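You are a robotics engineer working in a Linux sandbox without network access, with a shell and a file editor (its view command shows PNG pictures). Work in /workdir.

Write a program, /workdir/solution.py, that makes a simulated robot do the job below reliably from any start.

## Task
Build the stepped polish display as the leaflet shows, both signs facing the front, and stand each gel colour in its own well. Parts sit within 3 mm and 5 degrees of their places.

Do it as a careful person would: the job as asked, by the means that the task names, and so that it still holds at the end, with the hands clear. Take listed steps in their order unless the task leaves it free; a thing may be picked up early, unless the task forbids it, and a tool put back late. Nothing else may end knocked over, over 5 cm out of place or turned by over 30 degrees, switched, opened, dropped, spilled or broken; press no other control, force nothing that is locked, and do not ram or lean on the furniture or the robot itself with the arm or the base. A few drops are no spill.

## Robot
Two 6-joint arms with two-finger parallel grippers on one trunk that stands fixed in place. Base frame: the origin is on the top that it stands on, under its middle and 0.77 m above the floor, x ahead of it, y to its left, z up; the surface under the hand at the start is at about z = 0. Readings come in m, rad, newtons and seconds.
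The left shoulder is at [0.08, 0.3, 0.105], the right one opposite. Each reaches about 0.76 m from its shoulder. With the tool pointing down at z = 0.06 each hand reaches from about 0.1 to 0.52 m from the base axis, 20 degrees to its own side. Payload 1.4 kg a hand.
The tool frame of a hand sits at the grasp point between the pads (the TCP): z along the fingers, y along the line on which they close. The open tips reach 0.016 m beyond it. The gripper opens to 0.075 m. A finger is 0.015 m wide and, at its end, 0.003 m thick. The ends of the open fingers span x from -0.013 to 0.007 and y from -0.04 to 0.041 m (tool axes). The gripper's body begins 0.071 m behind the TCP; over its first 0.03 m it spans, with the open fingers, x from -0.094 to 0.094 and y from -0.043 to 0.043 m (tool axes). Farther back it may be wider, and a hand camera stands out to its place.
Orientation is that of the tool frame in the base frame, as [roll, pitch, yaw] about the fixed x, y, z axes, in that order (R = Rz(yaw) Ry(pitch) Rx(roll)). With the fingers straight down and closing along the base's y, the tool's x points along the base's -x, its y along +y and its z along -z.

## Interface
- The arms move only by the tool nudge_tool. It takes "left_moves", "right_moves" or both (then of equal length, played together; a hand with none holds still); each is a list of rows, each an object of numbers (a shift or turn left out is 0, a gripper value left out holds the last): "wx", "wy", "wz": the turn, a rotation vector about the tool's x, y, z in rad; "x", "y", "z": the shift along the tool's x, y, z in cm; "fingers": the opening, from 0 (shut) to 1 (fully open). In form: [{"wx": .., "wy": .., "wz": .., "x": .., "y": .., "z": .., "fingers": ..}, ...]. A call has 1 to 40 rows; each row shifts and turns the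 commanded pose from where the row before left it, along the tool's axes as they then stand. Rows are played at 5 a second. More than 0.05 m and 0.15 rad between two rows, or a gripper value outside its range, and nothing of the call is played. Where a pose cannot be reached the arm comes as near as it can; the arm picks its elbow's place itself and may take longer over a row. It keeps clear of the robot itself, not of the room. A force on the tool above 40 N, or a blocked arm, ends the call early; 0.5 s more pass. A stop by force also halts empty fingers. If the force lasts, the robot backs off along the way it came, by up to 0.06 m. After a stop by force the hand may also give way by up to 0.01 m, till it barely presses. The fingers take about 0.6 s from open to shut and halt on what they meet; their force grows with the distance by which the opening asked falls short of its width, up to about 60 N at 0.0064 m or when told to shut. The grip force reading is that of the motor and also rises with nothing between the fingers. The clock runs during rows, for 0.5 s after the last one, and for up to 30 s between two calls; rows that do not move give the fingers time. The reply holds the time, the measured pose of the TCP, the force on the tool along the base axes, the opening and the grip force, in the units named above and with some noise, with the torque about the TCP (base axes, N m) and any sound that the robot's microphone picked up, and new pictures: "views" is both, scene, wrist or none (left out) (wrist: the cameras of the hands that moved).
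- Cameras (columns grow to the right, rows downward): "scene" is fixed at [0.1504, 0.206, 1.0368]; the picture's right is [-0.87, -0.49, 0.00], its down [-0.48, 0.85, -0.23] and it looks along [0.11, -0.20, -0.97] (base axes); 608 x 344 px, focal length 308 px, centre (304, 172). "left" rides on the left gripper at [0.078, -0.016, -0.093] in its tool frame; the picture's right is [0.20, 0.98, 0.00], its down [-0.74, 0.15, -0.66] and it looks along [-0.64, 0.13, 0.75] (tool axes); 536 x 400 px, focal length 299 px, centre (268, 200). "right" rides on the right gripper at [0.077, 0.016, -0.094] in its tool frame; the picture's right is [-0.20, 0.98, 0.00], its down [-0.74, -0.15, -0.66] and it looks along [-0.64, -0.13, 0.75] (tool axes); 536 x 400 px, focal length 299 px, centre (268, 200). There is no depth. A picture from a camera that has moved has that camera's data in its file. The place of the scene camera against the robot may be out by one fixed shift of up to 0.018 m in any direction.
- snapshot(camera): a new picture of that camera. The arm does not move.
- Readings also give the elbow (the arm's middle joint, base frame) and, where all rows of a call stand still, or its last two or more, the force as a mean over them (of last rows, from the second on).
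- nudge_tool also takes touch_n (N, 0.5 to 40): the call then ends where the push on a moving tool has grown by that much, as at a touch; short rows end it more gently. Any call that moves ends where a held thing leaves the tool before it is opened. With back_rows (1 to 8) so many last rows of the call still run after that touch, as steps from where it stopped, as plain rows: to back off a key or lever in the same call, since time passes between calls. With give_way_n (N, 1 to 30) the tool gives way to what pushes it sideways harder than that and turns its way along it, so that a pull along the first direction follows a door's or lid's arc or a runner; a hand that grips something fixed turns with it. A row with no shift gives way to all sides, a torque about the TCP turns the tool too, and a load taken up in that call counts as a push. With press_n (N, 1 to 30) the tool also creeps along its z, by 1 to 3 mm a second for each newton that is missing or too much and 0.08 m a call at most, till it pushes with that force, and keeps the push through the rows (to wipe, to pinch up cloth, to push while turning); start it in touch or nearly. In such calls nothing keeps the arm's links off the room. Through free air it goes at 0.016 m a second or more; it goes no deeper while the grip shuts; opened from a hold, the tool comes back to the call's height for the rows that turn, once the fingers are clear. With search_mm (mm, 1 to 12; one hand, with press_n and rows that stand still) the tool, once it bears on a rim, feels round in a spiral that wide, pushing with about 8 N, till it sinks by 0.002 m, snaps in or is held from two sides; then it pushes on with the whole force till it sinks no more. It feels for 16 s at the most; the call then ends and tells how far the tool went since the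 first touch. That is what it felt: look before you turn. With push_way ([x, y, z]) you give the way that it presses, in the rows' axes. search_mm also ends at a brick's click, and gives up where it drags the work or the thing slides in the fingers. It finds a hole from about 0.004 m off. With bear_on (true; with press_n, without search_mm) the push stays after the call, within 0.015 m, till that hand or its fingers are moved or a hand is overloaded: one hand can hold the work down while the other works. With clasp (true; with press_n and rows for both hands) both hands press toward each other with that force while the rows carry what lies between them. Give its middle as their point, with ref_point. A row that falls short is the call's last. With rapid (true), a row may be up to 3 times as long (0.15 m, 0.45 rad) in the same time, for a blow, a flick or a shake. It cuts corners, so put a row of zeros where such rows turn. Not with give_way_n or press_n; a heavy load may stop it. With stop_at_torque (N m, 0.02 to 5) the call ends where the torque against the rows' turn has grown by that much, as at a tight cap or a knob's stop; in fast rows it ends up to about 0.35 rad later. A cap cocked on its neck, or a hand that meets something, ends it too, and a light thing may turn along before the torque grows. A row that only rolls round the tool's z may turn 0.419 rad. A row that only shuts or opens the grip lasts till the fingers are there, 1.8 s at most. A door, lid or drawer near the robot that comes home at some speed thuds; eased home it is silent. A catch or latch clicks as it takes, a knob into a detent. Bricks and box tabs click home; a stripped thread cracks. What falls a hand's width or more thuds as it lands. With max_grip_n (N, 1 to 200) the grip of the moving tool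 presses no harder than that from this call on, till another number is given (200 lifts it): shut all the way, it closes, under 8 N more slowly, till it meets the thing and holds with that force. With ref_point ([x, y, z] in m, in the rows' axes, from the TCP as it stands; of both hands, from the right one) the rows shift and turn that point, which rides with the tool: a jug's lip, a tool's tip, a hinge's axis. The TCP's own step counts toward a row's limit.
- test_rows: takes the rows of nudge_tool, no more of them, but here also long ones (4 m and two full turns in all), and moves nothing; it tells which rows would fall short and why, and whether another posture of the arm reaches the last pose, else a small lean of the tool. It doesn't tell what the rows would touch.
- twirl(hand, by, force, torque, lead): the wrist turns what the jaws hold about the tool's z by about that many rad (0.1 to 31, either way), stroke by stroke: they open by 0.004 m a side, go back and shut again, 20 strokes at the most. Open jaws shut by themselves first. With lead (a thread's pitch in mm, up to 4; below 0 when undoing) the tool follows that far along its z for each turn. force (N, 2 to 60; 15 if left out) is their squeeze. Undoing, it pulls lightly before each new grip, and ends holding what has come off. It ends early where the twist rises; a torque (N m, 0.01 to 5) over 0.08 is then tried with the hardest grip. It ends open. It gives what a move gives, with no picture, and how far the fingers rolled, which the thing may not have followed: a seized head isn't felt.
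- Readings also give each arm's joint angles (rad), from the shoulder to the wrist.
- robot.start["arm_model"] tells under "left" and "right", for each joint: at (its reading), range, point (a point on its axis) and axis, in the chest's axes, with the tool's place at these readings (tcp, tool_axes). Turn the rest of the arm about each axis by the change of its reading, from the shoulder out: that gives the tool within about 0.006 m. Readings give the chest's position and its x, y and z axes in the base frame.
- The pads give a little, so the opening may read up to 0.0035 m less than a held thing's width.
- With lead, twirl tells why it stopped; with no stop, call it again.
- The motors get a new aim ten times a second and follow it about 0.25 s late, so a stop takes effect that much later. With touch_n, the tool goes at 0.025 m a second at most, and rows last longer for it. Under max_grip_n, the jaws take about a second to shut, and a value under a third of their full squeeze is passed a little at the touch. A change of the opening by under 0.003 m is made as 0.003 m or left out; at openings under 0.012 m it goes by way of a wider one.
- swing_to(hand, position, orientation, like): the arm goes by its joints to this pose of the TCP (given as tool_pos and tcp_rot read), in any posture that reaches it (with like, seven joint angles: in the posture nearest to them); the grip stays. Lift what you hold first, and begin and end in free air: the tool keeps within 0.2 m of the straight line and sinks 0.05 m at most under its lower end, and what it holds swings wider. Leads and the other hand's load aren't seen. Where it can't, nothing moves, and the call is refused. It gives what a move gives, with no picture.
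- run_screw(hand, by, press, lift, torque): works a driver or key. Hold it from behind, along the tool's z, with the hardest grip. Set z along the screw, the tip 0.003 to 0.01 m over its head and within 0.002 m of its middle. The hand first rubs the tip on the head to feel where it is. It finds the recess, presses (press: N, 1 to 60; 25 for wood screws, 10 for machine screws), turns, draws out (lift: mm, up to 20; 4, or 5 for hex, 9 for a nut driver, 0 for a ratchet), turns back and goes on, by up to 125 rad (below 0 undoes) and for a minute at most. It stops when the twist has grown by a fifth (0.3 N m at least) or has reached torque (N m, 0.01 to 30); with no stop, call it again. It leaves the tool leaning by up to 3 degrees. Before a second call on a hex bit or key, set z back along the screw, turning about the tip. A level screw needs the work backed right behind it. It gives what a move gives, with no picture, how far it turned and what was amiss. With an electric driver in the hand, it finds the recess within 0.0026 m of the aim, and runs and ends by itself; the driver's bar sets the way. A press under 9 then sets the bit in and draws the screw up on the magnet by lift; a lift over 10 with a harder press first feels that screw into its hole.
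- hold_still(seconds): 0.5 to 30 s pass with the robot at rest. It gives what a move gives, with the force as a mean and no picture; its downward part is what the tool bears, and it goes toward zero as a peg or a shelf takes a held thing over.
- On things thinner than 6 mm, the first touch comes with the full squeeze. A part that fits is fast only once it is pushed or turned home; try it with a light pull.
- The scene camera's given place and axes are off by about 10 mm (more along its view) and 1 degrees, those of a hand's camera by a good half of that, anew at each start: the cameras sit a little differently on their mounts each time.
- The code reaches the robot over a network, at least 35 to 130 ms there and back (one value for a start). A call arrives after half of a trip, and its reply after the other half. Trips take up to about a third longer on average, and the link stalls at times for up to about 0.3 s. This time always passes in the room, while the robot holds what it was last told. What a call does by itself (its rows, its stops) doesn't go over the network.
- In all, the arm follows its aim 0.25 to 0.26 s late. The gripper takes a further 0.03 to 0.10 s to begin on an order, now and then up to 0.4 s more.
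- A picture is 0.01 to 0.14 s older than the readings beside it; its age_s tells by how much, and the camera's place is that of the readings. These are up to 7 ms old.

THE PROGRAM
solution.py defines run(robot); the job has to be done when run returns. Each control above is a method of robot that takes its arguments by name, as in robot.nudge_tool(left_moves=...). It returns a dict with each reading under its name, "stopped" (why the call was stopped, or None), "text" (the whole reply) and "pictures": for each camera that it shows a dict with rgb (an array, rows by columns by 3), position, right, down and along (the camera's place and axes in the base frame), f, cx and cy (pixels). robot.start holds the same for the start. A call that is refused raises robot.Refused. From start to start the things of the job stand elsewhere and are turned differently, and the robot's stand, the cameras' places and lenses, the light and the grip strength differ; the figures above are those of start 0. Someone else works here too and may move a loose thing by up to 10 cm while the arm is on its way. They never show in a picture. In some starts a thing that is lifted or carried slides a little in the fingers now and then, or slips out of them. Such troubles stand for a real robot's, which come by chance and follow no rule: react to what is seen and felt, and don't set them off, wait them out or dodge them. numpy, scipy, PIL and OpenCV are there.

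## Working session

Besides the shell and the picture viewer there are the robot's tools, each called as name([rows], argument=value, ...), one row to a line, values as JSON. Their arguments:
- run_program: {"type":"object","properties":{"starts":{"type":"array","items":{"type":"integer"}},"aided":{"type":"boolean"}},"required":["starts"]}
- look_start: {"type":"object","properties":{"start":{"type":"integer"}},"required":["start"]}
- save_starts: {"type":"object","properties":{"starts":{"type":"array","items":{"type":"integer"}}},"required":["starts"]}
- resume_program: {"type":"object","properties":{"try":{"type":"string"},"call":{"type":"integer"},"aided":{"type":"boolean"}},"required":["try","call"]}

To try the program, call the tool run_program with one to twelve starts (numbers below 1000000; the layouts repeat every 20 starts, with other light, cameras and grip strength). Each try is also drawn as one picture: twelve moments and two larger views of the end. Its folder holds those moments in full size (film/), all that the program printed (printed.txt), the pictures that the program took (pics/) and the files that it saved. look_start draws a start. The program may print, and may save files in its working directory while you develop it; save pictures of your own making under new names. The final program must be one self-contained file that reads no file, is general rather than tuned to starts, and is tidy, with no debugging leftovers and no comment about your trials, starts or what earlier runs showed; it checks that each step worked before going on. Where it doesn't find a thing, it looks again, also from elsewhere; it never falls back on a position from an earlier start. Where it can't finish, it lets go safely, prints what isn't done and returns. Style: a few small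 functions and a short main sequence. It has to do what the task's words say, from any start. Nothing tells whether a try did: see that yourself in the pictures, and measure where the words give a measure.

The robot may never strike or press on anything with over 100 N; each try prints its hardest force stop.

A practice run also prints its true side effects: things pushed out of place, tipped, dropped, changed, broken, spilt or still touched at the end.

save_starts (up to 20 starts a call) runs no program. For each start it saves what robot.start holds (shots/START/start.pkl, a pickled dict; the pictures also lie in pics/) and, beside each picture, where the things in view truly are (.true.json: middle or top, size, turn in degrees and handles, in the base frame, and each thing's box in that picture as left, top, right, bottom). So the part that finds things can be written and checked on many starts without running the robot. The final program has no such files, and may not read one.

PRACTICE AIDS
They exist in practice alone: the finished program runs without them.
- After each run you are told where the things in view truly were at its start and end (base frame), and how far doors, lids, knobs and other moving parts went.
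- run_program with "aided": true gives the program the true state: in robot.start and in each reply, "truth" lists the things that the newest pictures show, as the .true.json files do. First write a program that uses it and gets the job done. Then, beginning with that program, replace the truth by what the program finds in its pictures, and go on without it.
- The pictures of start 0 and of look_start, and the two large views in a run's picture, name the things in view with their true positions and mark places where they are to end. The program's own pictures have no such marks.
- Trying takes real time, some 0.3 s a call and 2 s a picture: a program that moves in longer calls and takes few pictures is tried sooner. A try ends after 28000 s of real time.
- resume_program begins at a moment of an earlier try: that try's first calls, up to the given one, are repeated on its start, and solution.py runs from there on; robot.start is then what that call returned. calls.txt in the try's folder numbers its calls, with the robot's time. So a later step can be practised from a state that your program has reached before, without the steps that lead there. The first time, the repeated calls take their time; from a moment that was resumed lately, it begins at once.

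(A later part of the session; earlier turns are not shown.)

```bash
cd /workdir; cat src/c_vision.py src/d_arm.py
```

```text
# ---------------------------------------------------------------- seeing

class Body:
    """A pose on a parent (or in the room), how unsure it is, and a shape if it has one."""

    def __init__(self, local, doubt=np.zeros(6), shape=None, parent=None):
        self.local, self.doubt, self.shape, self.parent = local, doubt, shape, parent
        self.support = self.seen = self.merit = 0
        self.home = self.colour = None  # its place on the parent once it is seated, and the colour of a gel
        self.original = None

    @property
    def pose(self):
        return self.parent.pose @ self.local if self.parent else self.local

    def chain(self):
        return [self] + (self.parent.chain() if self.parent else [])

    def attach(self, parent, doubt, home=None):
        self.local = inv(parent.pose) @ self.pose if parent else self.pose
        self.parent, self.doubt, self.home = parent, doubt, home

    def double(self, parent, doubt=np.zeros(6)):
        """A stand-in at the same place that moves with this parent and can be fitted on its own."""
        body = Body(inv(parent.pose) @ self.pose, doubt, self.shape, parent)
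        body.original = self
        return body


class Shot:
    """A picture, the camera that took it and the bodies that may block the view."""

    def __init__(self, picture, camera, blockers):
        self.rgb, self.camera, self.blockers = picture["rgb"], camera, blockers
        self.focal, self.centre = picture["f"], np.array([picture["cx"], picture["cy"]]) - .5
        self.size = np.array(self.rgb.shape[1::-1])
        self.image = cv2.GaussianBlur(self.rgb.astype(np.float32), (0, 0), .7)
        self.maps = {}

    def fix_to(self, parent):
        """Keep the camera and the hands where they are now against this body."""
        self.camera = self.camera.double(parent)
        self.blockers = [body if parent in body.chain() else body.double(parent) for body in self.blockers]
        return self

    def project(self, points):
        local = apply(inv(self.camera.pose), points)
        return local[..., :2] / np.maximum(local[..., 2:], 1) * self.focal + self.centre

    def in_view(self, points, own=None, skip=None):
        pixels, eye = self.project(points), self.camera.pose[:3, 3]
        free = ((pixels > 4) & (pixels < self.size - 5)).all(1)
        for body in {*self.blockers, own} - {None, skip}:
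            back = inv(body.pose)
            margin = -.15 if body is own else 1.2
            free[free] = ~body.shape.hides(apply(back, points[free]), apply(back, eye), margin)
        return free

    def edges(self, thing):
        rows = thing.shape.outline(apply(inv(thing.pose), self.camera.pose[:3, 3]))
        points = apply(thing.pose, rows[:, :3])
        return rows[self.in_view(points, thing, thing.original) & (points[:, 2] > thing.shape.sunk)]

    def trace(self, T, rows):
        """Where edge samples fall in the picture, and their normals there."""
        pixels = self.project(apply(T, rows[:, :3]))
        along = self.project(apply(T, rows[:, :3] + .1 * rows[:, 3:6])) - pixels
        return pixels, along[:, ::-1] * [-1, 1] / (norm(along, axis=1, keepdims=True) + 1e-9)

    def match(self, T, rows, window):
        """The likeliest real edge across each sample: pixel, normal, weight and bright side."""
        pixels, normals = self.trace(T, rows)
        steps = span(window + 1.5, .5)
        profile = 0
        for aside in (-1.2, 0, 1.2):
            line = pixels + aside * normals[:, ::-1] * [-1, 1]
            spots = (line[:, None] + steps[:, None] * normals[:, None]).astype(np.float32)
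            profile += cv2.remap(self.image, spots, None, cv2.INTER_CUBIC, None, cv2.BORDER_REPLICATE) / 3
        change, steps = profile[:, 2:] - profile[:, :-2], steps[2:-2]
        slope, rise = norm(change, axis=2), np.sign(change.sum(2))[:, 1:-1]
        before, peak, after = slope[:, :-2], slope[:, 1:-1], slope[:, 2:]
        strength = peak / np.sqrt(profile[:, 2:-2].mean(2).clip(0) / 100 + .15)
        strength *= (peak > before) & (peak >= after) & (rise * rows[:, 6:] >= 0)
        best = np.arange(len(rows)), (np.sqrt(strength) * np.exp(-(steps / window) ** 2)).argmax(1)
        shift = steps[best[1]] + (.25 * (before - after) / np.minimum(before - 2 * peak + after, -1e-6))[best]
        weight = np.clip((strength[best] - 3) / 10, 0, 1)
        return pixels + np.where(weight > 0, shift, 0)[:, None] * normals, normals, weight, rise[best]

    def edge_maps(self, slack):
        """For eight directions, how much of an edge there is within slack pixels."""
        if slack not in self.maps:
            dx, dy = (cv2.Sobel(np.sqrt(self.image + 10), -1, i, 1 - i) / 8 for i in (1, 0))
            maps = []
            for angle in np.arange(8) * np.pi / 8:
                across = norm(dx * np.cos(angle) + dy * np.sin(angle), axis=2)
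                along = norm(dy * np.cos(angle) - dx * np.sin(angle), axis=2)
                edge = np.clip((across - 1.5 * along) / .5, 0, 1).astype(np.float32)
                edge = cv2.dilate(edge, np.ones((2 * slack - 1,) * 2))
                maps.append(cv2.GaussianBlur(edge, (0, 0), .5 * slack + .3))
            self.maps[slack] = np.array(maps)
        return self.maps[slack]

    def clean_maps(self, slack):
        """The edge maps, marked down where the picture is busy with edges of all directions."""
        if -slack not in self.maps:
            maps = self.edge_maps(slack)
            self.maps[-slack] = maps - .7 * np.roll(maps, 4, 0)
        return self.maps[-slack]

    def index(self, points):
        pixels = np.rint(self.project(points)).astype(int).clip(0, self.size - 1)
        return pixels[..., 1], pixels[..., 0]

    def ways(self, T, rows):
        """Which of the eight edge maps each edge sample belongs to."""
        normals = self.trace(T, rows)[1]
        return np.rint(np.arctan2(normals[:, 1], normals[:, 0]) * 8 / np.pi).astype(int) % 8

    def coloured(self, test):
        if test not in self.maps:
            self.maps[test] = test(*self.image.transpose(2, 0, 1))
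        return self.maps[test]

    def clear_to(self, depth):
        """For every fourth pixel, whether no known body is in the way up to this depth."""
        rows, columns = np.arange(0, self.size[1], 4), np.arange(0, self.size[0], 4)
        rays = (grid(rows, columns)[:, ::-1] - self.centre) / self.focal
        return self.in_view(apply(self.camera.pose, depth * np.c_[rays, np.ones(len(rays))])).reshape(len(rows), -1)

    def free(self):
        """The pixels to search in: those that look past the hand."""
        return self.clear_to(170)

    def gather(self, maps, points, *layers):
        """For each set of points, the sum of the maps' values there and how many of them are in view."""
        v, u = self.index(points)
        shown = self.free[v // 4, u // 4]
        return np.array([(maps[(*layers, v, u)] * shown).sum(1), shown.sum(1)])

    def score(self, thing, shifts, slack):
        """The edge evidence for the thing at each of these shifts in the room."""
        rows = self.edges(thing)
        rows = rows[::len(rows) // 150 + 1]
        v, u = self.index(apply(thing.pose, rows[:, :3]) + shifts[:, None])
        return self.edge_maps(slack)[self.ways(thing.pose, rows), v, u].sum(1)


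def snap(shots, body, things, shifts, slack=1):
    """Shift the body, along its own axes, to where the things' edges agree best with the pictures."""
    total = -1e-3 * norm(shifts, axis=1)
    for shot, thing in itertools.product(shots, things):
        sense = (body in thing.chain()) - (body in shot.camera.chain())
        if sense:
            total += shot.score(thing, sense * shifts @ body.pose[:3, :3].T, slack)
    body.local = body.local @ pose(shifts[total.argmax()])


def edge_equations(shot, thing, rows, found, bodies):
    """The edge samples' misses in pixels, and their derivatives by each body's twist."""
    points, camera = apply(thing.pose, rows[:, :3]), shot.camera.pose
    local, (pixels, normals) = apply(inv(camera), points), found[:2]
    pull = np.c_[normals, -(normals * local[:, :2]).sum(1) / local[:, 2]] * shot.focal / local[:, 2:]
    pull = pull @ camera[:3, :3].T
    columns = []
    for body in bodies:
        sense = (body in thing.chain()) - (body in shot.camera.chain())
        T = body.pose
        columns.append(sense * body.doubt * np.c_[pull @ T[:3, :3], np.cross(points - T[:3, 3], pull) @ T[:3, :3]])
    return ((pixels - shot.project(points)) * normals).sum(1), np.hstack(columns)


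def unsure(shots, things):
    chains = [body for end in things + [shot.camera for shot in shots] for body in end.chain()]
    return [body for body in dict.fromkeys(chains) if body.doubt.any()]


def restore(saved):
    for body, local in saved.items():
        body.local = local


def fit(shots, things, windows=(4, 3, 2, 2)):
    """Move all unsure bodies until the things' edges lie on those in the pictures."""
    bodies = unsure(shots, things)
    starts, count = [body.local if body.home is None else body.home for body in bodies], 6 * len(bodies)
    twists = [offset(start, body.local) / np.where(body.doubt, body.doubt, 1) for start, body in zip(starts, bodies)]
    state = np.r_[np.ravel(twists), np.zeros(len(shots))]  # the last tell how far each picture's bright sides swell
    pairs = [(k, shot, thing, shot.edges(thing)) for k, shot in enumerate(shots) for thing in things]
    pairs = [pair for pair in pairs if len(pair[3])]
    hits = {thing: [] for thing in things}
    for window in windows:
        matches = [shot.match(thing.pose, rows, window) for _, shot, thing, rows in pairs]
        for _ in range(3):
            normal, gradient = np.eye(len(state)), -state
            hits = {thing: [] for thing in things}
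            for (k, shot, thing, rows), found in zip(pairs, matches):
                miss, jacobian = edge_equations(shot, thing, rows, found, bodies)
                swell = np.outer(-.15 * found[3], np.arange(len(shots)) == k)
                jacobian, miss = np.c_[jacobian, swell], miss - swell @ state[count:]
                weight = 2.5 / window * found[2] / (1 + (5 * miss / window) ** 2)
                normal = normal + jacobian.T * weight @ jacobian
                gradient = gradient + jacobian.T * weight @ miss
                hits[thing] += list((found[2] > .1) & (abs(miss) < .8))
            state = state + np.linalg.solve(normal, gradient)
            for k, (body, start) in enumerate(zip(bodies, starts)):
                body.local = moved(start, state[6 * k:6 * k + 6] * body.doubt)
    for thing, hit in hits.items():
        thing.seen, thing.support = len(hit), sum(hit) / max(len(hit), 20)


def support(things):
    """The share of these things' edges that the last fit found."""
    return sum(thing.support * thing.seen for thing in things) / max(sum(thing.seen for thing in things), 100)


def likeness(shots, shape, places, turn, slack):
    """How much of the shape's colour and outline the pictures show, at each of these places."""
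    score, likely = np.zeros(len(places)), np.ones(len(places), bool)
    for test, spots in shape.looks.items():
        points = apply(turn, spots) + places[likely, None]
        hits, shown = np.sum([shot.gather(shot.coloured(test), points) for shot in shots], 0)
        likely[likely] = hits > .5 * np.maximum(shown, .4 * len(spots) * len(shots) ** .5)
    tiles = places[:, :2] // 70 @ [1, 100]
    for tile in np.unique(tiles[likely]):
        kept, found = likely & (tiles == tile), []
        T = pose(places[kept].mean(0)) @ turn
        for shot in shots:
            eye = apply(inv(T), shot.camera.pose[:3, 3])
            rows = shape.outline(eye)
            rows = rows[::len(rows) // 200 + 1]
            rows = rows[~shape.hides(rows[:, :3], eye, -.15)]
            points = apply(turn, rows[:, :3]) + places[kept, None]
            found.append(shot.gather(shot.clean_maps(slack), points, shot.ways(T, rows)) / len(rows))
        hits, shown = np.sum(found, 0)
        score[kept] = hits / (.7 * shown + .3 * len(shots) ** .5)
    return score


def search(shots, shape, places, yaws, doubt, slack, count, slopes=(0,)):
    """Bodies of this shape that the pictures may show among these places, the best first."""
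    turns = np.array([at(yaw=yaw) @ pose([0, 0, 0], rot([0, slope * DEG, 0])) for yaw in yaws for slope in slopes])
    scores, found = np.array([likeness(shots, shape, places, turn, slack) for turn in turns if count]), []
    start = {body: body.local for body in unsure(shots, [])}
    while len(found) < count and scores.max(initial=0) > .15:
        i, j = np.unravel_index(scores.argmax(), scores.shape)
        found.append(Body(pose(places[j]) @ turns[i], doubt, shape))
        fit(shots, found[-1:], (3 * slack, 2 * slack, slack, 3, 2))
        restore(start)
        found[-1].merit = scores.max() ** .5 * found[-1].support
        alike = turns[:, :3, 0] @ turns[i, :3, 0] > np.cos(11.9 * DEG)
        scores[np.ix_(alike, norm(places - places[j], axis=1) < 14)] = 0
    return sorted(found, key=lambda thing: -thing.merit)


def best_fit(shots, things, mover, twists, shifts, bonus=0, slack=2):
    """Fit the things as they are, with a bonus, and from the best shift after each twist; keep what suits the first."""
    thing, bodies = things[0], unsure(shots, things)
    start = {body: body.local for body in bodies}
    best = -1, 0, 0, start
    for twist in [None, *twists]:
        restore(start)
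        if twist is not None:
            mover.local = moved(mover.local, twist)
            snap(shots, mover, [thing], shifts, slack)
        fit(shots, things, (10, 6, 4, 3, 2, 2) if np.any(twist) else (4, 3, 2, 2))
        score = thing.support + bonus * (twist is None)
        if score > best[0] + .02:
            best = score, thing.support, thing.seen, {body: body.local for body in bodies}
        if best[0] > (.92 if twist is not None else .97):
            break
    thing.support, thing.seen = best[1:3]
    restore(best[3])
    return thing.support


def hone(shots, thing, reach, sizes=(1, -1)):
    """Fit one thing that may be off by reach and turned by these multiples of its doubt; gives its support."""
    axes = [axis for axis in np.diag(thing.doubt)[3:] if norm(axis) > DEG]
    shifts = grid(*[span(d, max(1, reach / 8)) for d in np.minimum(reach, 3 * thing.doubt[:3])])
    twists = [np.zeros(6)] + [size * axis for size in sizes for axis in axes]
    if thing.shape is SHELF:  # its edges also fit nearly as well one well farther along
        twists[1:1] = np.outer((42, -42), np.eye(6)[0])
    return best_fit(shots, [thing], thing, twists, shifts, slack=2 + (reach > 12))

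# ---------------------------------------------------------------- moving

def tool_reading(reply, name):
    rotation = Rotation.from_euler("xyz", reply[name + "_tcp_rot"]).as_matrix()
    return pose(1000 * np.array(reply[name + "_tool_pos"]), rotation)


def frame(position, axes):
    return pose(1000 * np.array(position), Rotation.from_matrix(np.transpose(axes)).as_matrix())


def camera_reading(picture):
    return frame(picture["position"], [picture["right"], picture["down"], picture["along"]])


class Arm(Body):
    """An arm; as a body it is the true pose of its tool, as far as that is known."""

    def __init__(self, robot, name):
        super().__init__(np.eye(4))
        self.robot, self.name, self.side = robot, name, 1 if name == "left" else -1
        start, joints = robot.start, [0, 1, 3, 4, 5, 6]
        model, chest = start["arm_model"][name], np.array([0, 0, .105])
        self.rest, self.limits = np.array(model["at"])[joints], np.array(model["range"])[joints]
        self.pivots, self.axes = 1000 * (np.array(model["point"])[joints] + chest), np.array(model["axis"])[joints]
        self.rest_pose = frame(model["tcp"] + chest, model["tool_axes"])
        self.command = tool_reading(start, name)
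        self.mount = inv(self.command) @ camera_reading(start["pictures"][name])
        self.camera = Body(self.mount, parent=self)
        self.fingers = [Body(np.eye(4), shape=shape, parent=self) for shape in FINGERS]
        self.gripper = self.fingers + [Body(np.eye(4), shape=WRIST, parent=self),
                                       Body(np.eye(4), shape=CAMERA, parent=self.camera)]
        self.middle = self.solve(tool(340, 300 * self.side, 70))[0]
        self.angles, self.lead, self.expected = self.rest, np.zeros(6), self.local
        self.load = self.grasped = None
        self.adopt(np.zeros(18))
        self.read(start)

    def adopt(self, errors):
        """Take on errors of the joints, the stand and the flange, given in their usual spreads."""
        self.errors, self.bias = errors, errors[:6] * [.8, .4, .5, 2.2, 1.7, 2.8] * DEG
        self.flange = moved(np.eye(4), errors[6:12] * spread((.6, .6, 1.5), (.25, .15, .1)))
        tip = rot((errors[12:15] * [.35, .4, .05] - [0, .45, 0]) * DEG)
        drift = self.forward(self.middle)[0][:3, 3] - tip @ self.forward(self.middle + self.bias)[0][:3, 3]
        self.stand = pose(drift + errors[15:] * [1.6, 1.4, 1], tip)

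    def truly(self, angles):
        return self.stand @ self.forward(angles + self.bias)[0] @ self.flange

    def motors(self, T):
        """The motor angles that bring the tool truly to T, and how far they keep from their limits."""
        angles, solved = self.solve(inv(self.stand) @ T @ inv(self.flange))
        angles = angles - self.bias
        return angles, (np.c_[angles, -angles] - self.limits * [1, -1]).min() if solved else -1

    def forward(self, angles):
        T, pivots, axes = np.eye(4), [], []
        for pivot, axis, angle in zip(self.pivots, self.axes, angles - self.rest):
            pivots.append(apply(T, pivot))
            axes.append(T[:3, :3] @ axis)
            turn = rot(axis * angle)
            T = T @ pose(pivot - turn @ pivot, turn)
        T = T @ self.rest_pose
        return T, np.c_[np.cross(axes, T[:3, 3] - pivots) / 200, axes].T, pivots

    def bearing(self, T):
        x, y = T[:2, 3] - self.pivots[0, :2]
        return np.arctan2(y, x) / DEG

    def solve(self, T):
        """The joint angles for a tool pose, and whether there are any."""
        angles = self.rest + [self.bearing(T) * DEG * self.axes[0, 2], 0, 0, 0, 0, 0]
        angles[5] += heading(inv(self.forward(angles)[0]) @ T) * DEG * self.axes[5] @ self.rest_pose[:3, 2]
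        for _ in range(40):
            now, jacobian, _ = self.forward(angles)
            miss = (offset(now, T).reshape(2, 3) @ now[:3, :3].T / [[200], [1]]).ravel()
            if abs(miss).max() < 1e-5:
                return angles, True
            step = np.linalg.solve(jacobian.T @ jacobian + 1e-4 * np.eye(6), jacobian.T @ miss)
            angles = angles + step * min(1, .4 / abs(step).max())
        return angles, False

    def locate(self, reading):
        """Take a new reading, keeping the correction that the last pictures gave."""
        correction = self.local @ inv(self.expected)
        self.reading, self.angles = reading, self.solve(reading)[0]
        self.expected = self.truly(self.angles)
        self.local = correction @ self.expected

    def read(self, reply):
        self.locate(tool_reading(reply, self.name))
        self.width = 1000 * reply[self.name + "_width"]
        self.force = np.array(reply[self.name + "_contact_force"])
        for body, side in zip(self.fingers, (-1, 1)):
            body.local = at(y=side * self.width / 2)

    def aim(self, T):
        """The command that should bring the tool truly to T."""
        return self.forward(self.motors(self.expected @ inv(self.local) @ T)[0] + self.lead)[0]

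    def learn(self, gain=.6):
        """Lead the joints by more of what they trail their command."""
        lag = self.solve(self.command)[0] - self.angles
        self.lead = np.clip(self.lead + gain * (lag - self.lead), -.09, .09)

    def rows(self, commands):
        twists = [offset(a, b) for a, b in zip([self.command] + commands, commands)]
        return [dict(zip(("x", "y", "z", "wx", "wy", "wz"), map(float, t / [10, 10, 10, 1, 1, 1]))) for t in twists]

    def play(self, commands, opening=None):
        for first in range(0, len(commands), 40):
            rows = self.rows(commands[first:first + 40])
            if opening is not None:
                rows[0]["fingers"] = min(opening / 75, 1)
            reply = self.robot.nudge_tool(**{self.name + "_moves": rows})
            self.read(reply)
            self.command = commands[first:first + 40][-1]
            trouble = reply["stopped"] or reply.get(self.name + " hand out of reach, approached as far as the arm can")
            if trouble:
                LOG('TROUBLE', self.name, trouble[:200], P(self.reading), P(self.command))
                self.resume()
                raise Failed(f"the {self.name} arm did not get there: {trouble}")

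    def resume(self):
        """Make the place where the arm stopped its commanded pose."""
        self.command, self.lead = self.reading, np.zeros(6)
        with contextlib.suppress(self.robot.Refused):
            self.read(self.robot.swing_to(hand=self.name, position=(self.reading[:3, 3] / 1000).tolist(),
                                          orientation=Rotation.from_matrix(self.reading[:3, :3]).as_euler("xyz").tolist()))

    def line(self, start, end, pace):
        """Evenly spaced commands along a straight line, pace mm apart at most."""
        twist = offset(start, end)
        count = int(max(norm(twist[:3]) / pace, norm(twist[3:]) / min(.12, pace / 150))) + 1
        return [moved(start, twist * k / count) for k in range(1, count + 1)]

    def arc(self, *stops):
        """Tool poses that turn all joints evenly from one set of angles to the next, easing in and out."""
        path = []
        for a, b in zip(stops, stops[1:]):
            for count in itertools.count(max(2, int(abs(b - a).max() / .2))):
                shares = np.linspace(0, 1, count + 1)
                angles = a + np.outer(shares - .1 * np.sin(2 * np.pi * shares), b - a)
                poses = [self.forward(q)[0] for q in angles]
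                twists = np.array([offset(p, q) for p, q in zip(poses, poses[1:])])
                if norm(twists[:, :3], axis=1).max() < 40 and norm(twists[:, 3:], axis=1).max() < .145:
                    break
            path += poses[1:]
        return path

    def way(self, goals):
        return self.arc(self.solve(self.command)[0], *[self.motors(goal)[0] for goal in goals])

    def can_reach(self, goals):
        """Whether the robot itself finds these poses in reach, one after the other."""
        commands = self.way(goals[:1])[2::3] + [self.forward(self.motors(goal)[0])[0] for goal in goals]
        text = self.robot.test_rows(**{self.name + "_moves": self.rows(commands)})["text"]
        LOG('TEST', text[:300], P(commands[-1])) if text != 'every row is in reach' else 0
        return "every row is in reach" in text.lower()

    def cloud(self, opening):
        """Points all over the hand, in the tool's axes."""
        return np.vstack([FINGERS[0].cloud - [0, opening / 2, 0], FINGERS[1].cloud + [0, opening / 2, 0],
                          WRIST.cloud, apply(self.camera.local, CAMERA.cloud)])

    def travel(self, *goals, opening=None):
        """Swing through free air by way of these poses."""
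        self.local, self.lead, path = self.expected, np.zeros(6), self.way(goals)
        self.play(path + path[-1:], opening)

    def slide(self, goal, pace=10, opening=None):
        self.play(self.line(self.command, self.aim(goal), pace), opening)

    def settle(self, goal, tolerance=.5, tries=4, pace=6):
        """Work against the joints' friction until the tool is at the goal."""
        for _ in range(tries):
            miss = offset(goal, self.local).reshape(2, 3) @ goal[:3, :3].T * [[1, 1, .4], [80, 80, 80]]
            if norm(miss) < tolerance:
                break
            self.slide(goal, pace)
            self.learn()

    def relax(self):
        """Stop pressing on whatever the hand touches."""
        self.lead = np.zeros(6)
        self.play(self.line(self.command, self.reading, 5))

    def grip(self, opening):
        self.play([self.command] * 3, opening)

    def recall(self, picture, blockers=()):
        """Take the pose that the arm had for this picture."""
        self.locate(camera_reading(picture) @ inv(self.mount))
        return Shot(picture, self.camera, self.gripper[:3] + list(blockers))

    def still(self, picture):
        """A shot that stays where it was taken when the arm moves on."""
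        return self.recall(picture).fix_to(Body(self.pose, self.doubt))

    def picture(self):
        """A picture taken at rest."""
        for _ in range(3):
            picture, before = self.robot.snapshot(camera=self.name)["pictures"][self.name], self.reading
            self.locate(camera_reading(picture) @ inv(self.mount))
            if norm(offset(before, self.reading)[:3]) < .4:
                break
        return picture

    def shot(self, blockers=()):
        return self.recall(self.picture(), blockers)
```

```bash
cd /workdir; cat src/e_calib.py src/f_way.py src/g_find.py
```

```text
# ---------------------------------------------------------------- getting to know the arms

def calibrate_camera(arm, pictures):
    """Find where the camera sits on the hand, from the open fingers that all its pictures share."""
    mean = dict(pictures[0], rgb=np.mean([picture["rgb"] for picture in pictures], axis=0))
    shot = Shot(mean, arm.camera, [])
    snap([shot], arm.camera, arm.fingers, grid(*[span(21, 1.5)] * 3), 2)
    arm.camera.doubt = spread(5, .35)
    fit([shot], arm.fingers, (6, 4, 3, 2, 2))
    arm.camera.doubt = np.zeros(6)
    if min(body.support for body in arm.fingers) < .5:
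        raise Failed(f"the {arm.name} camera does not show its fingers")


def calibrate_joints(sightings):
    """Fit the arms' errors to sightings (arm, angles, base seen from the tool); gives the base's pose."""
    arms = list(dict.fromkeys(arm for arm, _, _ in sightings))

    def soften(misses):
        return (misses / (1 + (misses ** 2).mean(-1, keepdims=True) / 6) ** .4).ravel()

    def cost(x):
        own, bases = x.reshape(len(arms), 21), {}
        for arm, values in zip(arms, own):
            arm.adopt(values[3:])
            bases[arm] = at(*values[:2], 0, values[2])
        misses = [offset(bases[arm], arm.truly(angles) @ seen) for arm, angles, seen in sightings]
        return np.r_[soften(misses / spread(.7, .17)), soften(2 * (own[0, :3] - own[-1, :3]) * [1, 1, 3]),
                     own[:, 3:].ravel()]

    guesses = [arm.truly(angles) @ seen for arm, angles, seen in sightings]
    guess = min(guesses, key=lambda T: sum(min(norm(offset(T, U) / spread(3, 1)), 30) for U in guesses))
    x = np.ravel([np.r_[guess[:2, 3], heading(guess), arm.errors] for arm in arms])
    x = least_squares(cost, x, max_nfev=25).x
    cost(x)
    return at(*x[-21:-19], 0, x[-19])


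def calibrate(views):
    """Find the base in these views (arm, picture) and the arms' errors with it; None unless the views agree."""
    sightings, base = {}, None
    for anywhere in (True, False, False):
        for k, (arm, picture) in enumerate(views):
            if k not in sightings:
                shot = arm.recall(picture)
                for thing in find_base(shot)[:1] if anywhere or base is None else [Body(base, spread(15, 3), BASE)]:
                    if hone([shot], thing, 15, () if anywhere else (.6, -.6)) > .92 and thing.seen > 300:
                        sightings[k] = arm, arm.angles, inv(arm.pose) @ thing.pose
        if sightings:
            base = calibrate_joints(list(sightings.values()))
    misses = [norm(offset(base, arm.truly(angles) @ seen)[:3]) for arm, angles, seen in sightings.values()]
    seen_by = [arm for arm, _, _ in sightings.values()]
    LOG('calibration', np.array(misses))
    return base if min(seen_by.count(arm) for arm, _ in views) > 2 and max(misses) < 6 else None


def find_base(shot, doubt=spread(25, 5)):
    places = grid(np.arange(130, 460, 6), span(160, 6), [0])
    return search([shot], BASE, places, np.arange(-180, 180, 4.), doubt, 5, 6)


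# ---------------------------------------------------------------- finding a way

class Cell:
    """The arms and all that is known of the things on the table."""

    def __init__(self, robot):
        self.left, self.right = self.arms = Arm(robot, "left"), Arm(robot, "right")
        self.base, self.lane, self.loose, self.built, self.vacated = None, None, [], {}, []

    @property
    def things(self):
        return [thing for thing in [self.base, *self.built.values(), *self.loose] if thing]

    @property
    def display(self):
        return [self.base, *self.built.values()]

    def other(self, arm):
        return self.right if arm is self.left else self.left

    def without(self, *bodies):
        return [thing for thing in self.things if thing not in bodies]

    def lacks(self, kind):
        return kind.count - sum(thing.shape is kind.shape for thing in self.things)

    def shot(self, arm):
        return arm.shot(self.things + self.other(arm).gripper)


def clearances(cloud, poses, things):
    """How near these points of a hand come to the table, the robot and the things at each pose, up to 20 mm."""
    things = things + [Body(at(80, y), shape=SHOULDER) for y in (-300, 300)]
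    placed = [(inv(thing.pose), thing.shape, apply(thing.pose, thing.shape.corners)) for thing in things]
    boxes = np.array([(corners.min(0) - 20, corners.max(0) + 20) for _, _, corners in placed])
    for T in poses:
        points = apply(T, cloud)
        near = ((boxes[:, 0] < points.max(0)) & (boxes[:, 1] > points.min(0))).all(1)
        yield min([20, points[:, 2].min()] + [shape.distance(apply(back, points))
                                              for back, shape, _ in itertools.compress(placed, near)])


def rate(arm, poses, opening, obstacles, least=2):
    """How awkward these poses are for the arm: infinite if out of reach or too near to something."""
    slack = min(arm.motors(T)[1] for T in poses)
    room = min(clearances(arm.cloud(opening), poses, obstacles)) if slack > .02 + .01 * least else least
    return -min(slack / .2, 1) - 2 * min(room / 10, 1) if room > least else np.inf


def choose(cell, options):
    """The plan of the cheapest option (cost, arm, poses, plan) that the robot finds in reach; the other arm parks."""
    for cost, arm, poses, plan in sorted(options, key=lambda option: option[0])[:12]:
        if cost < np.inf:
            park(cell, cell.other(arm))
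            if arm.can_reach(poses):
                LOG('chose', arm.name, cost, P(poses[-1]))
                return plan


def raised(arm, T, rise, back):
    """The pose higher and nearer to the arm's foot, leaning as much more as its reach needs."""
    T = pose(up(rise)[:3, 3] + back * (arm.pivots[0] - T[:3, 3]) * [1, 1, 0]) @ T
    for lean in (0, 10, 20, 30):
        leaning = moved(T, [0, 0, 0, 0, -lean * DEG, 0])
        if arm.motors(leaning)[1] > .04:
            break
    return leaning


def route(arm, start, goal, cloud, obstacles):
    """The stops of the shortest of several ways that keeps these points clear, and by how much it falls short."""
    ends, best, way = (start, goal), -np.inf, None
    rooms = list(clearances(cloud, ends, obstacles))
    detours = [(0, 0), (30, 0), (60, 0), (100, 0), (30, .25), (70, .25), (120, .25), (150, 0), (60, .45), (150, .4)]
    for pair in sorted(itertools.product(detours, repeat=2), key=lambda pair: np.sum(np.multiply(pair, [1, 300]))):
        stops = [raised(arm, T, *detour) for T, detour in zip(ends, pair) if detour[0]] + [goal]
        angles, slacks = zip(*[arm.motors(T) for T in [start] + stops])
        if min(slacks[1:]) <= 0:
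            continue
        poses = [arm.truly(q) for a, b in zip(angles, angles[1:])
                 for q in np.linspace(a, b, int(50 * abs(b - a).max()) + 2)]
        margin = np.inf
        for T, room in zip(poses, clearances(cloud, poses, obstacles)):
            wanted = min(15, *[r - 1 + .15 * norm((T - end)[:3, 3]) for r, end in zip(rooms, ends)])
            margin = min(margin, room - wanted if room > min(3, min(rooms) - 1) else -np.inf)
            if margin <= best:
                break
        if margin > best:
            best, way = margin, stops
        if best >= 0:
            break
    return way, -best


def go(cell, arm, goal, opening=None):
    """Swing to the goal with the hand and its load kept clear, if need be by way of where the hand waits."""
    cloud = arm.cloud(max(arm.width, opening or 0))
    if arm.load:
        cloud = np.vstack([cloud] + [apply(inv(arm.pose) @ up(-sag) @ arm.load.pose, arm.load.shape.cloud)
                                     for sag in (0, 10)])
    obstacles = cell.without(arm.load) + cell.other(arm).gripper
    way, short = route(arm, arm.expected, goal, cloud, obstacles)
    LOG('go', arm.name, P(arm.expected), P(goal), short) if short > 0 else 0
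    if short > 3.5:
        halt = waiting_place(cell, arm)
        ways, shorts = zip(*[route(arm, *leg, cloud, obstacles) for leg in ((arm.expected, halt), (halt, goal))])
        LOG('   via', shorts)
        if max(shorts) < short:
            way, short = ways[0] + ways[1], max(shorts)
    if short > 7:
        raise Failed(f"no free way for the {arm.name} hand")
    arm.travel(*way, opening=opening)


def mirrored(arm, x, y, z, yaw, lean):
    """A pose of the left hand, or its mirror image for the right one."""
    return tool(x, arm.side * y, z, -arm.side * yaw, lean)


def waiting_place(cell, arm):
    """Over the arm's own side, and well out of the other's way once it is known what stands there."""
    wide = (cell.loose or cell.built) and not arm.load
    return mirrored(arm, 220, 370, 205, 0, 22) if wide else mirrored(arm, 230, 300, 200, 10, 22)


def park(cell, arm, place=None):
    """Have the hand wait at this place, or else on its own side."""
    place = waiting_place(cell, arm) if place is None else place
    if norm(offset(arm.pose, place) / spread(25, 8)) > 1:
        go(cell, arm, place, None if arm.load else 75)


def view_from(cell, views, opening):
    """A shot from the handiest of these poses, by either free hand."""
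    plan = choose(cell, [(rate(arm, [T], opening, cell.things) + .01 * k, arm, [T], (arm, T))
                         for k, T in enumerate(views) for arm in cell.arms if not arm.load])
    if not plan:
        raise Failed("no hand can look there")
    go(cell, *plan, opening)
    return cell.shot(plan[0])


# ---------------------------------------------------------------- the kinds of parts, and finding them

@dataclasses.dataclass
class Feel:
    """One step of feeling a part into its seat."""
    end: int  # 1 for the end that is far from the camera, -1 for the near one
    rim: float  # height over the seat at which that end may catch
    start: tuple  # where it begins, along and across the part; SAME is where the last step left the far end
    search: tuple = None  # how widely it pecks, along and across; without this it slides along


@dataclasses.dataclass
class Kind:
    shape: Shape
    count: int
    floor: float  # height of its foot while it is loose
    yaws: np.ndarray  # turns to search for
    turns: tuple  # turns that leave it as it was
    grasps: list  # poses of the hand on it, each with a cost
    width: float  # of the closed hand
    opening: float
    half: float  # from its middle to the ends that are felt in
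    feels: list
    loose: np.ndarray  # doubt of its pose while loose
    snug: np.ndarray  # and once seated
    play: tuple = (2, 2, 2)  # and of its slide along and down the jaws and its pivot in them, where pictures tell
    slope: float = 7  # how much higher the near end is held
    shy: float = 0  # how far it keeps to the front on its way down
    spare: float = 0  # how much wider the hand opens to fetch it
    trust: float = .6  # the share of its edges that a picture must show

    @property
    def depth(self):
        return self.feels[0].rim


SAME = np.nan
LYING, FALLEN = spread((8, 8, 0), (0, 0, 2.5)), spread((8, 8, 6), (8, 5, 2.5))
PANELS = Kind(PANEL, 2, floor=4, yaws=np.arange(0, 360, 5.), turns=(0,),
              grasps=[(tool(0, y, z, 90, lean), .8 * k) for k, (y, z, lean) in enumerate(
                  [(-13, 38, 30), (-11, 48, 30), (22, 58, 45), (35, 76, 45), (45, 68, 55)])],
              width=5.5, opening=22, half=80, slope=8,
              feels=[Feel(1, 10, (-3, 0), (.3, 1)), Feel(-1, 10, (3.5, SAME), (0, 1))],
              loose=spread((8, 8, .3), (.1, 3, 2.5)), snug=spread(.25, (.1, 2, .15)))
SHELVES = Kind(SHELF, 3, floor=12, yaws=np.arange(0, 180, 4.), turns=(0, 180),
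               grasps=[(tool(x, 0, 19, 0, lean), .02 * abs(x) + .01 * lean)
                       for x in (-21, 0, 21, 42, 63) for lean in (0, 12, 24)],
               width=41.5, opening=54, half=95, shy=8,
               feels=[Feel(1, 16, (0, 0), (1, 1)), Feel(-1, 16, (SAME, SAME), (1, 1))],
               loose=LYING, snug=spread((.8, .3, .2), (.3, .1, .15)))
HEADERS = Kind(HEADER, 1, floor=4, yaws=np.arange(0, 180, 3.), turns=(0,),
               grasps=[(tool(0, 0, 46, yaw, lean), .08 * lean) for yaw in (0, 180) for lean in (35, 39, 43)],
               width=3.5, opening=20, spare=6, half=95, play=(.24, 2, 2), slope=5.5,
               feels=[Feel(1, 30, (0, 4), (1.5, 0)), Feel(-1, 30, (SAME, 4), (1.2, 0)),
                      Feel(1, 20, (0, 0), (0, 1.3)), Feel(-1, 20, (0, SAME), (0, 1.3)),
                      Feel(1, 10, (0, SAME)), Feel(-1, 10, (SAME, SAME))],
               loose=spread((8, 8, .3), (3, .1, 2.5)), snug=spread((.7, .3, .2), (1.5, .1, .15)))
PRICES = Kind(PRICE, 1, floor=4, yaws=np.arange(0, 180, 6.), turns=(0,),
              grasps=[(tool(0, 0, 32, yaw, lean), .01 * lean) for yaw in (0, 180) for lean in (0, 12, 24)],
              width=3.5, opening=14, spare=12, half=40, play=(1, 0, 0), slope=6, shy=7.5, trust=.45,
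              feels=[Feel(1, 10, (-4, 0), (.3, 1)), Feel(-1, 10, (3.5, SAME), (0, 1))],
              loose=spread((8, 8, .3), (3, .1, 2.5)), snug=spread(.3, (1, .3, .4)))
BOTTLES = Kind(BOTTLE, 12, floor=4, yaws=np.zeros(1), turns=range(0, 360, 15),
               grasps=[(tool(0, 0, 60, 0, lean), .1 * abs(lean - 30)) for lean in (0, 28, 35, 41)],
               width=16.5, opening=34, half=14, slope=0, shy=4, trust=.5,
               feels=[Feel(1, 12, (0, 0), (1, 1))],
               loose=spread((6, 6, .5), 0), snug=spread(.6, (.5, .5, 0)))
SIDE_VIEWS = ((260, 170, 230, 26, -105), (260, 210, 230, 26, -70), (260, 370, 230, 26, -105),
              (200, 450, 230, 26, 105), (270, 330, 230, 26, 80), (230, 300, 215, 18, 0))
MIDDLE_VIEWS = ((195, 125, 215, 20, 0), (190, 130, 215, 26, 100), (190, 200, 215, 32, 115), (150, 200, 215, 32, 25))


def showing(shot, thing, spots):
    """The pixels of those spots of the thing that nothing else hides."""
    points = apply(thing.pose, spots)
    return shot.index(points[shot.in_view(points, skip=thing)])


def lettering(shots, sign):
    """Positive where the pictures show lettering on the sign's front or none on its back, else negative."""
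    total = 0
    for shot in shots:
        eye = apply(inv(sign.pose), shot.camera.pose[:3, 3])
        face = shot.image[showing(shot, sign, grid(span(30, 1.5), [2 * np.sign(eye[1])], np.arange(18, 32, 1.5)))]
        if len(face) > 150:
            dark, bright = np.percentile(face[:, 1], (20, 92)) + 10
            total -= np.log(bright / dark / 2.4) * eye[1] / norm(eye)
    return total


def face_about(shots, thing):
    """If this is a sign with its lettering on what was taken for its back, turn its pose round."""
    if isinstance(thing.shape, Sign) and lettering(shots, thing) < 0:
        thing.local = thing.local @ at(yaw=180)


def colour_misses(shots, bottle, names):
    """How unlike each of the named colours the bottle looks."""
    spots = grid((-3, 3), (-3, 3), (20, 28, 50, 58, 66))
    pixels = np.vstack([shot.image[showing(shot, bottle, spots)] for shot in shots])
    seen = np.median(pixels, 0) if len(pixels) else np.full(3, 128)
    return [norm(np.log((seen + 15) / np.add(COLOURS[name], 15))) ** 2 for name in names]


def overlaps(cell, thing, gap):
    """Whether the middle of this thing is within the gap of a known one."""
    middle = apply(thing.pose, [thing.shape.cloud.mean(0)])
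    return any(other.shape.distance(apply(inv(other.pose), middle)) < gap for other in cell.things)


def identify(cell, shots, side):
    """Add the loose things that these shots show on one side of the table."""
    known, hands = cell.things, [shot.blockers for shot in shots]
    for kind in (PANELS, SHELVES, BOTTLES, HEADERS, PRICES):
        wanted, step = cell.lacks(kind), 4 if kind is BOTTLES else 6
        places = grid(np.arange(130, 520, step), side * np.arange(60, 660, step), [kind.floor])
        for thing in search(shots, kind.shape, places, kind.yaws, kind.loose, 3, wanted and wanted + 5):
            if wanted and thing.merit > .42 and not overlaps(cell, thing, 15):
                cell.loose.append(thing)
                wanted -= 1
        for shot, hand in zip(shots, hands):
            shot.blockers = hand + cell.things
    new = cell.without(*known)
    for thing in new:
        face_about(shots, thing)
    bottles = [thing for thing in new if thing.shape is BOTTLE]
    names = [name for name in COLOURS if all(thing.colour != name for thing in known)]
    misses = np.reshape([colour_misses(shots, bottle, names) for bottle in bottles], (len(bottles), len(names)))
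    for i, j in zip(*linear_sum_assignment(misses)):
        bottles[i].colour = names[j]
    LOG('hues', _hues(misses, names)) if bottles else 0
    LOG('found', *['\n   %s %s %.2f' % (NAME(t), P(t.pose), t.merit) for t in new], shots=shots[:3], things=new)


def viewpoints(cell, arm, views, shift=0):
    """Bring the hand in turn to those of these views (x, y, z, lean, roll) that it can safely take up."""
    for x, y, z, lean, roll in views:
        place = at(x - abs(shift) / 2, arm.side * (y + shift), z)
        view = tool(*place[:3, 3], arm.bearing(place), lean) @ at(yaw=arm.side * roll)
        if not arm.load and rate(arm, [view], 75, cell.things) < -2:
            park(cell, cell.other(arm))
            go(cell, arm, view, 75)
            yield view


def take_stock(cell, arm, shift=0):
    """Look over this arm's side of the table from several places, and note afresh what is there."""
    shots = [arm.still(arm.picture()) for _ in viewpoints(cell, arm, SIDE_VIEWS, shift)]
    cell.loose = [thing for thing in cell.loose if thing.parent or thing.pose[1, 3] * arm.side < 0]
    identify(cell, shots, arm.side)


def find_fallen(cell):
    """Look everywhere for a shelf that may lie aslant: first away from the known things, then on them too."""
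    views, yaws = MIDDLE_VIEWS + SIDE_VIEWS[2:], np.arange(0, 180, 6)
    shots = [arm.still(arm.picture()) for arm in cell.arms for _ in viewpoints(cell, arm, views)]
    places = grid(np.arange(50, 400, 9), span(420, 9), np.arange(0, 110, 12))
    for shot in shots:
        shot.blockers += cell.without(cell.base)
    for depth in (900, 170):
        for shot in shots:
            shot.free = shot.clear_to(depth)
        hits, shown = np.sum([shot.gather(shot.coloured(is_rosy), places[:, None] + [0, 0, 16]) for shot in shots], 0)
        for shelf in search(shots, SHELF, places[hits > .6 * shown], yaws, FALLEN, 5, 8, span(27, 9)):
            if shelf.merit > .3 and hone(shots, shelf, 12, (1, -1, 2.5, -2.5)) > .78 and not overlaps(cell, shelf, 4):
                sunk = min(0, *clearances(SHELF.cloud, [shelf.pose], [cell.base]))
                shelf.local = up(-sunk) @ shelf.local
                cell.loose.append(shelf)
            LOG('fallen', depth, len(shots), P(shelf.pose), shelf.merit, shelf.support, shelf.seen, shots=shots[:3], things=[shelf])
            if not cell.lacks(SHELVES):
                return
    raise Missing("a shelf was not found right side up")


def find(cell, kind, colour):
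    """The loose parts of this kind, or those that lie astray; looks again and from elsewhere if none is known."""
    for shift, arm in itertools.product((0, -45, 45), cell.arms[::-1]):
        parts = [thing for thing in cell.loose if thing.shape is kind.shape and thing.colour == colour]
        if parts:
            return [part for part in parts if part.doubt is not kind.loose] or parts
        take_stock(cell, arm, shift)
    raise Missing("a part was not found standing anywhere")


def read_sign(cell, kind, sign):
    """Look at a sign's face, to learn where its ends are and which side is lettered."""
    views = [level(sign.pose) @ at(yaw=side + turn) @ tool(0, -back, z, 90, lean)
             for turn in (0, -30, 30) for side in (0, 180) for back, z, lean in ((35, 100, 25), (90, 65, 35))]
    shot = view_from(cell, views, 75)
    sign.doubt = np.maximum(sign.doubt, kind.loose)
    hone([shot], sign, 24)
    LOG('read', P(sign.pose), sign.support, sign.seen, lettering([shot], sign), shots=[shot], things=[sign])
    if sign.support < kind.trust or abs(lettering([shot], sign)) < .15:
        raise Failed("the sign cannot be read where it was")
    face_about([shot], sign)
    sign.doubt = spread((kind.play[0], 2, .3), (1.5, .1, 1))
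```

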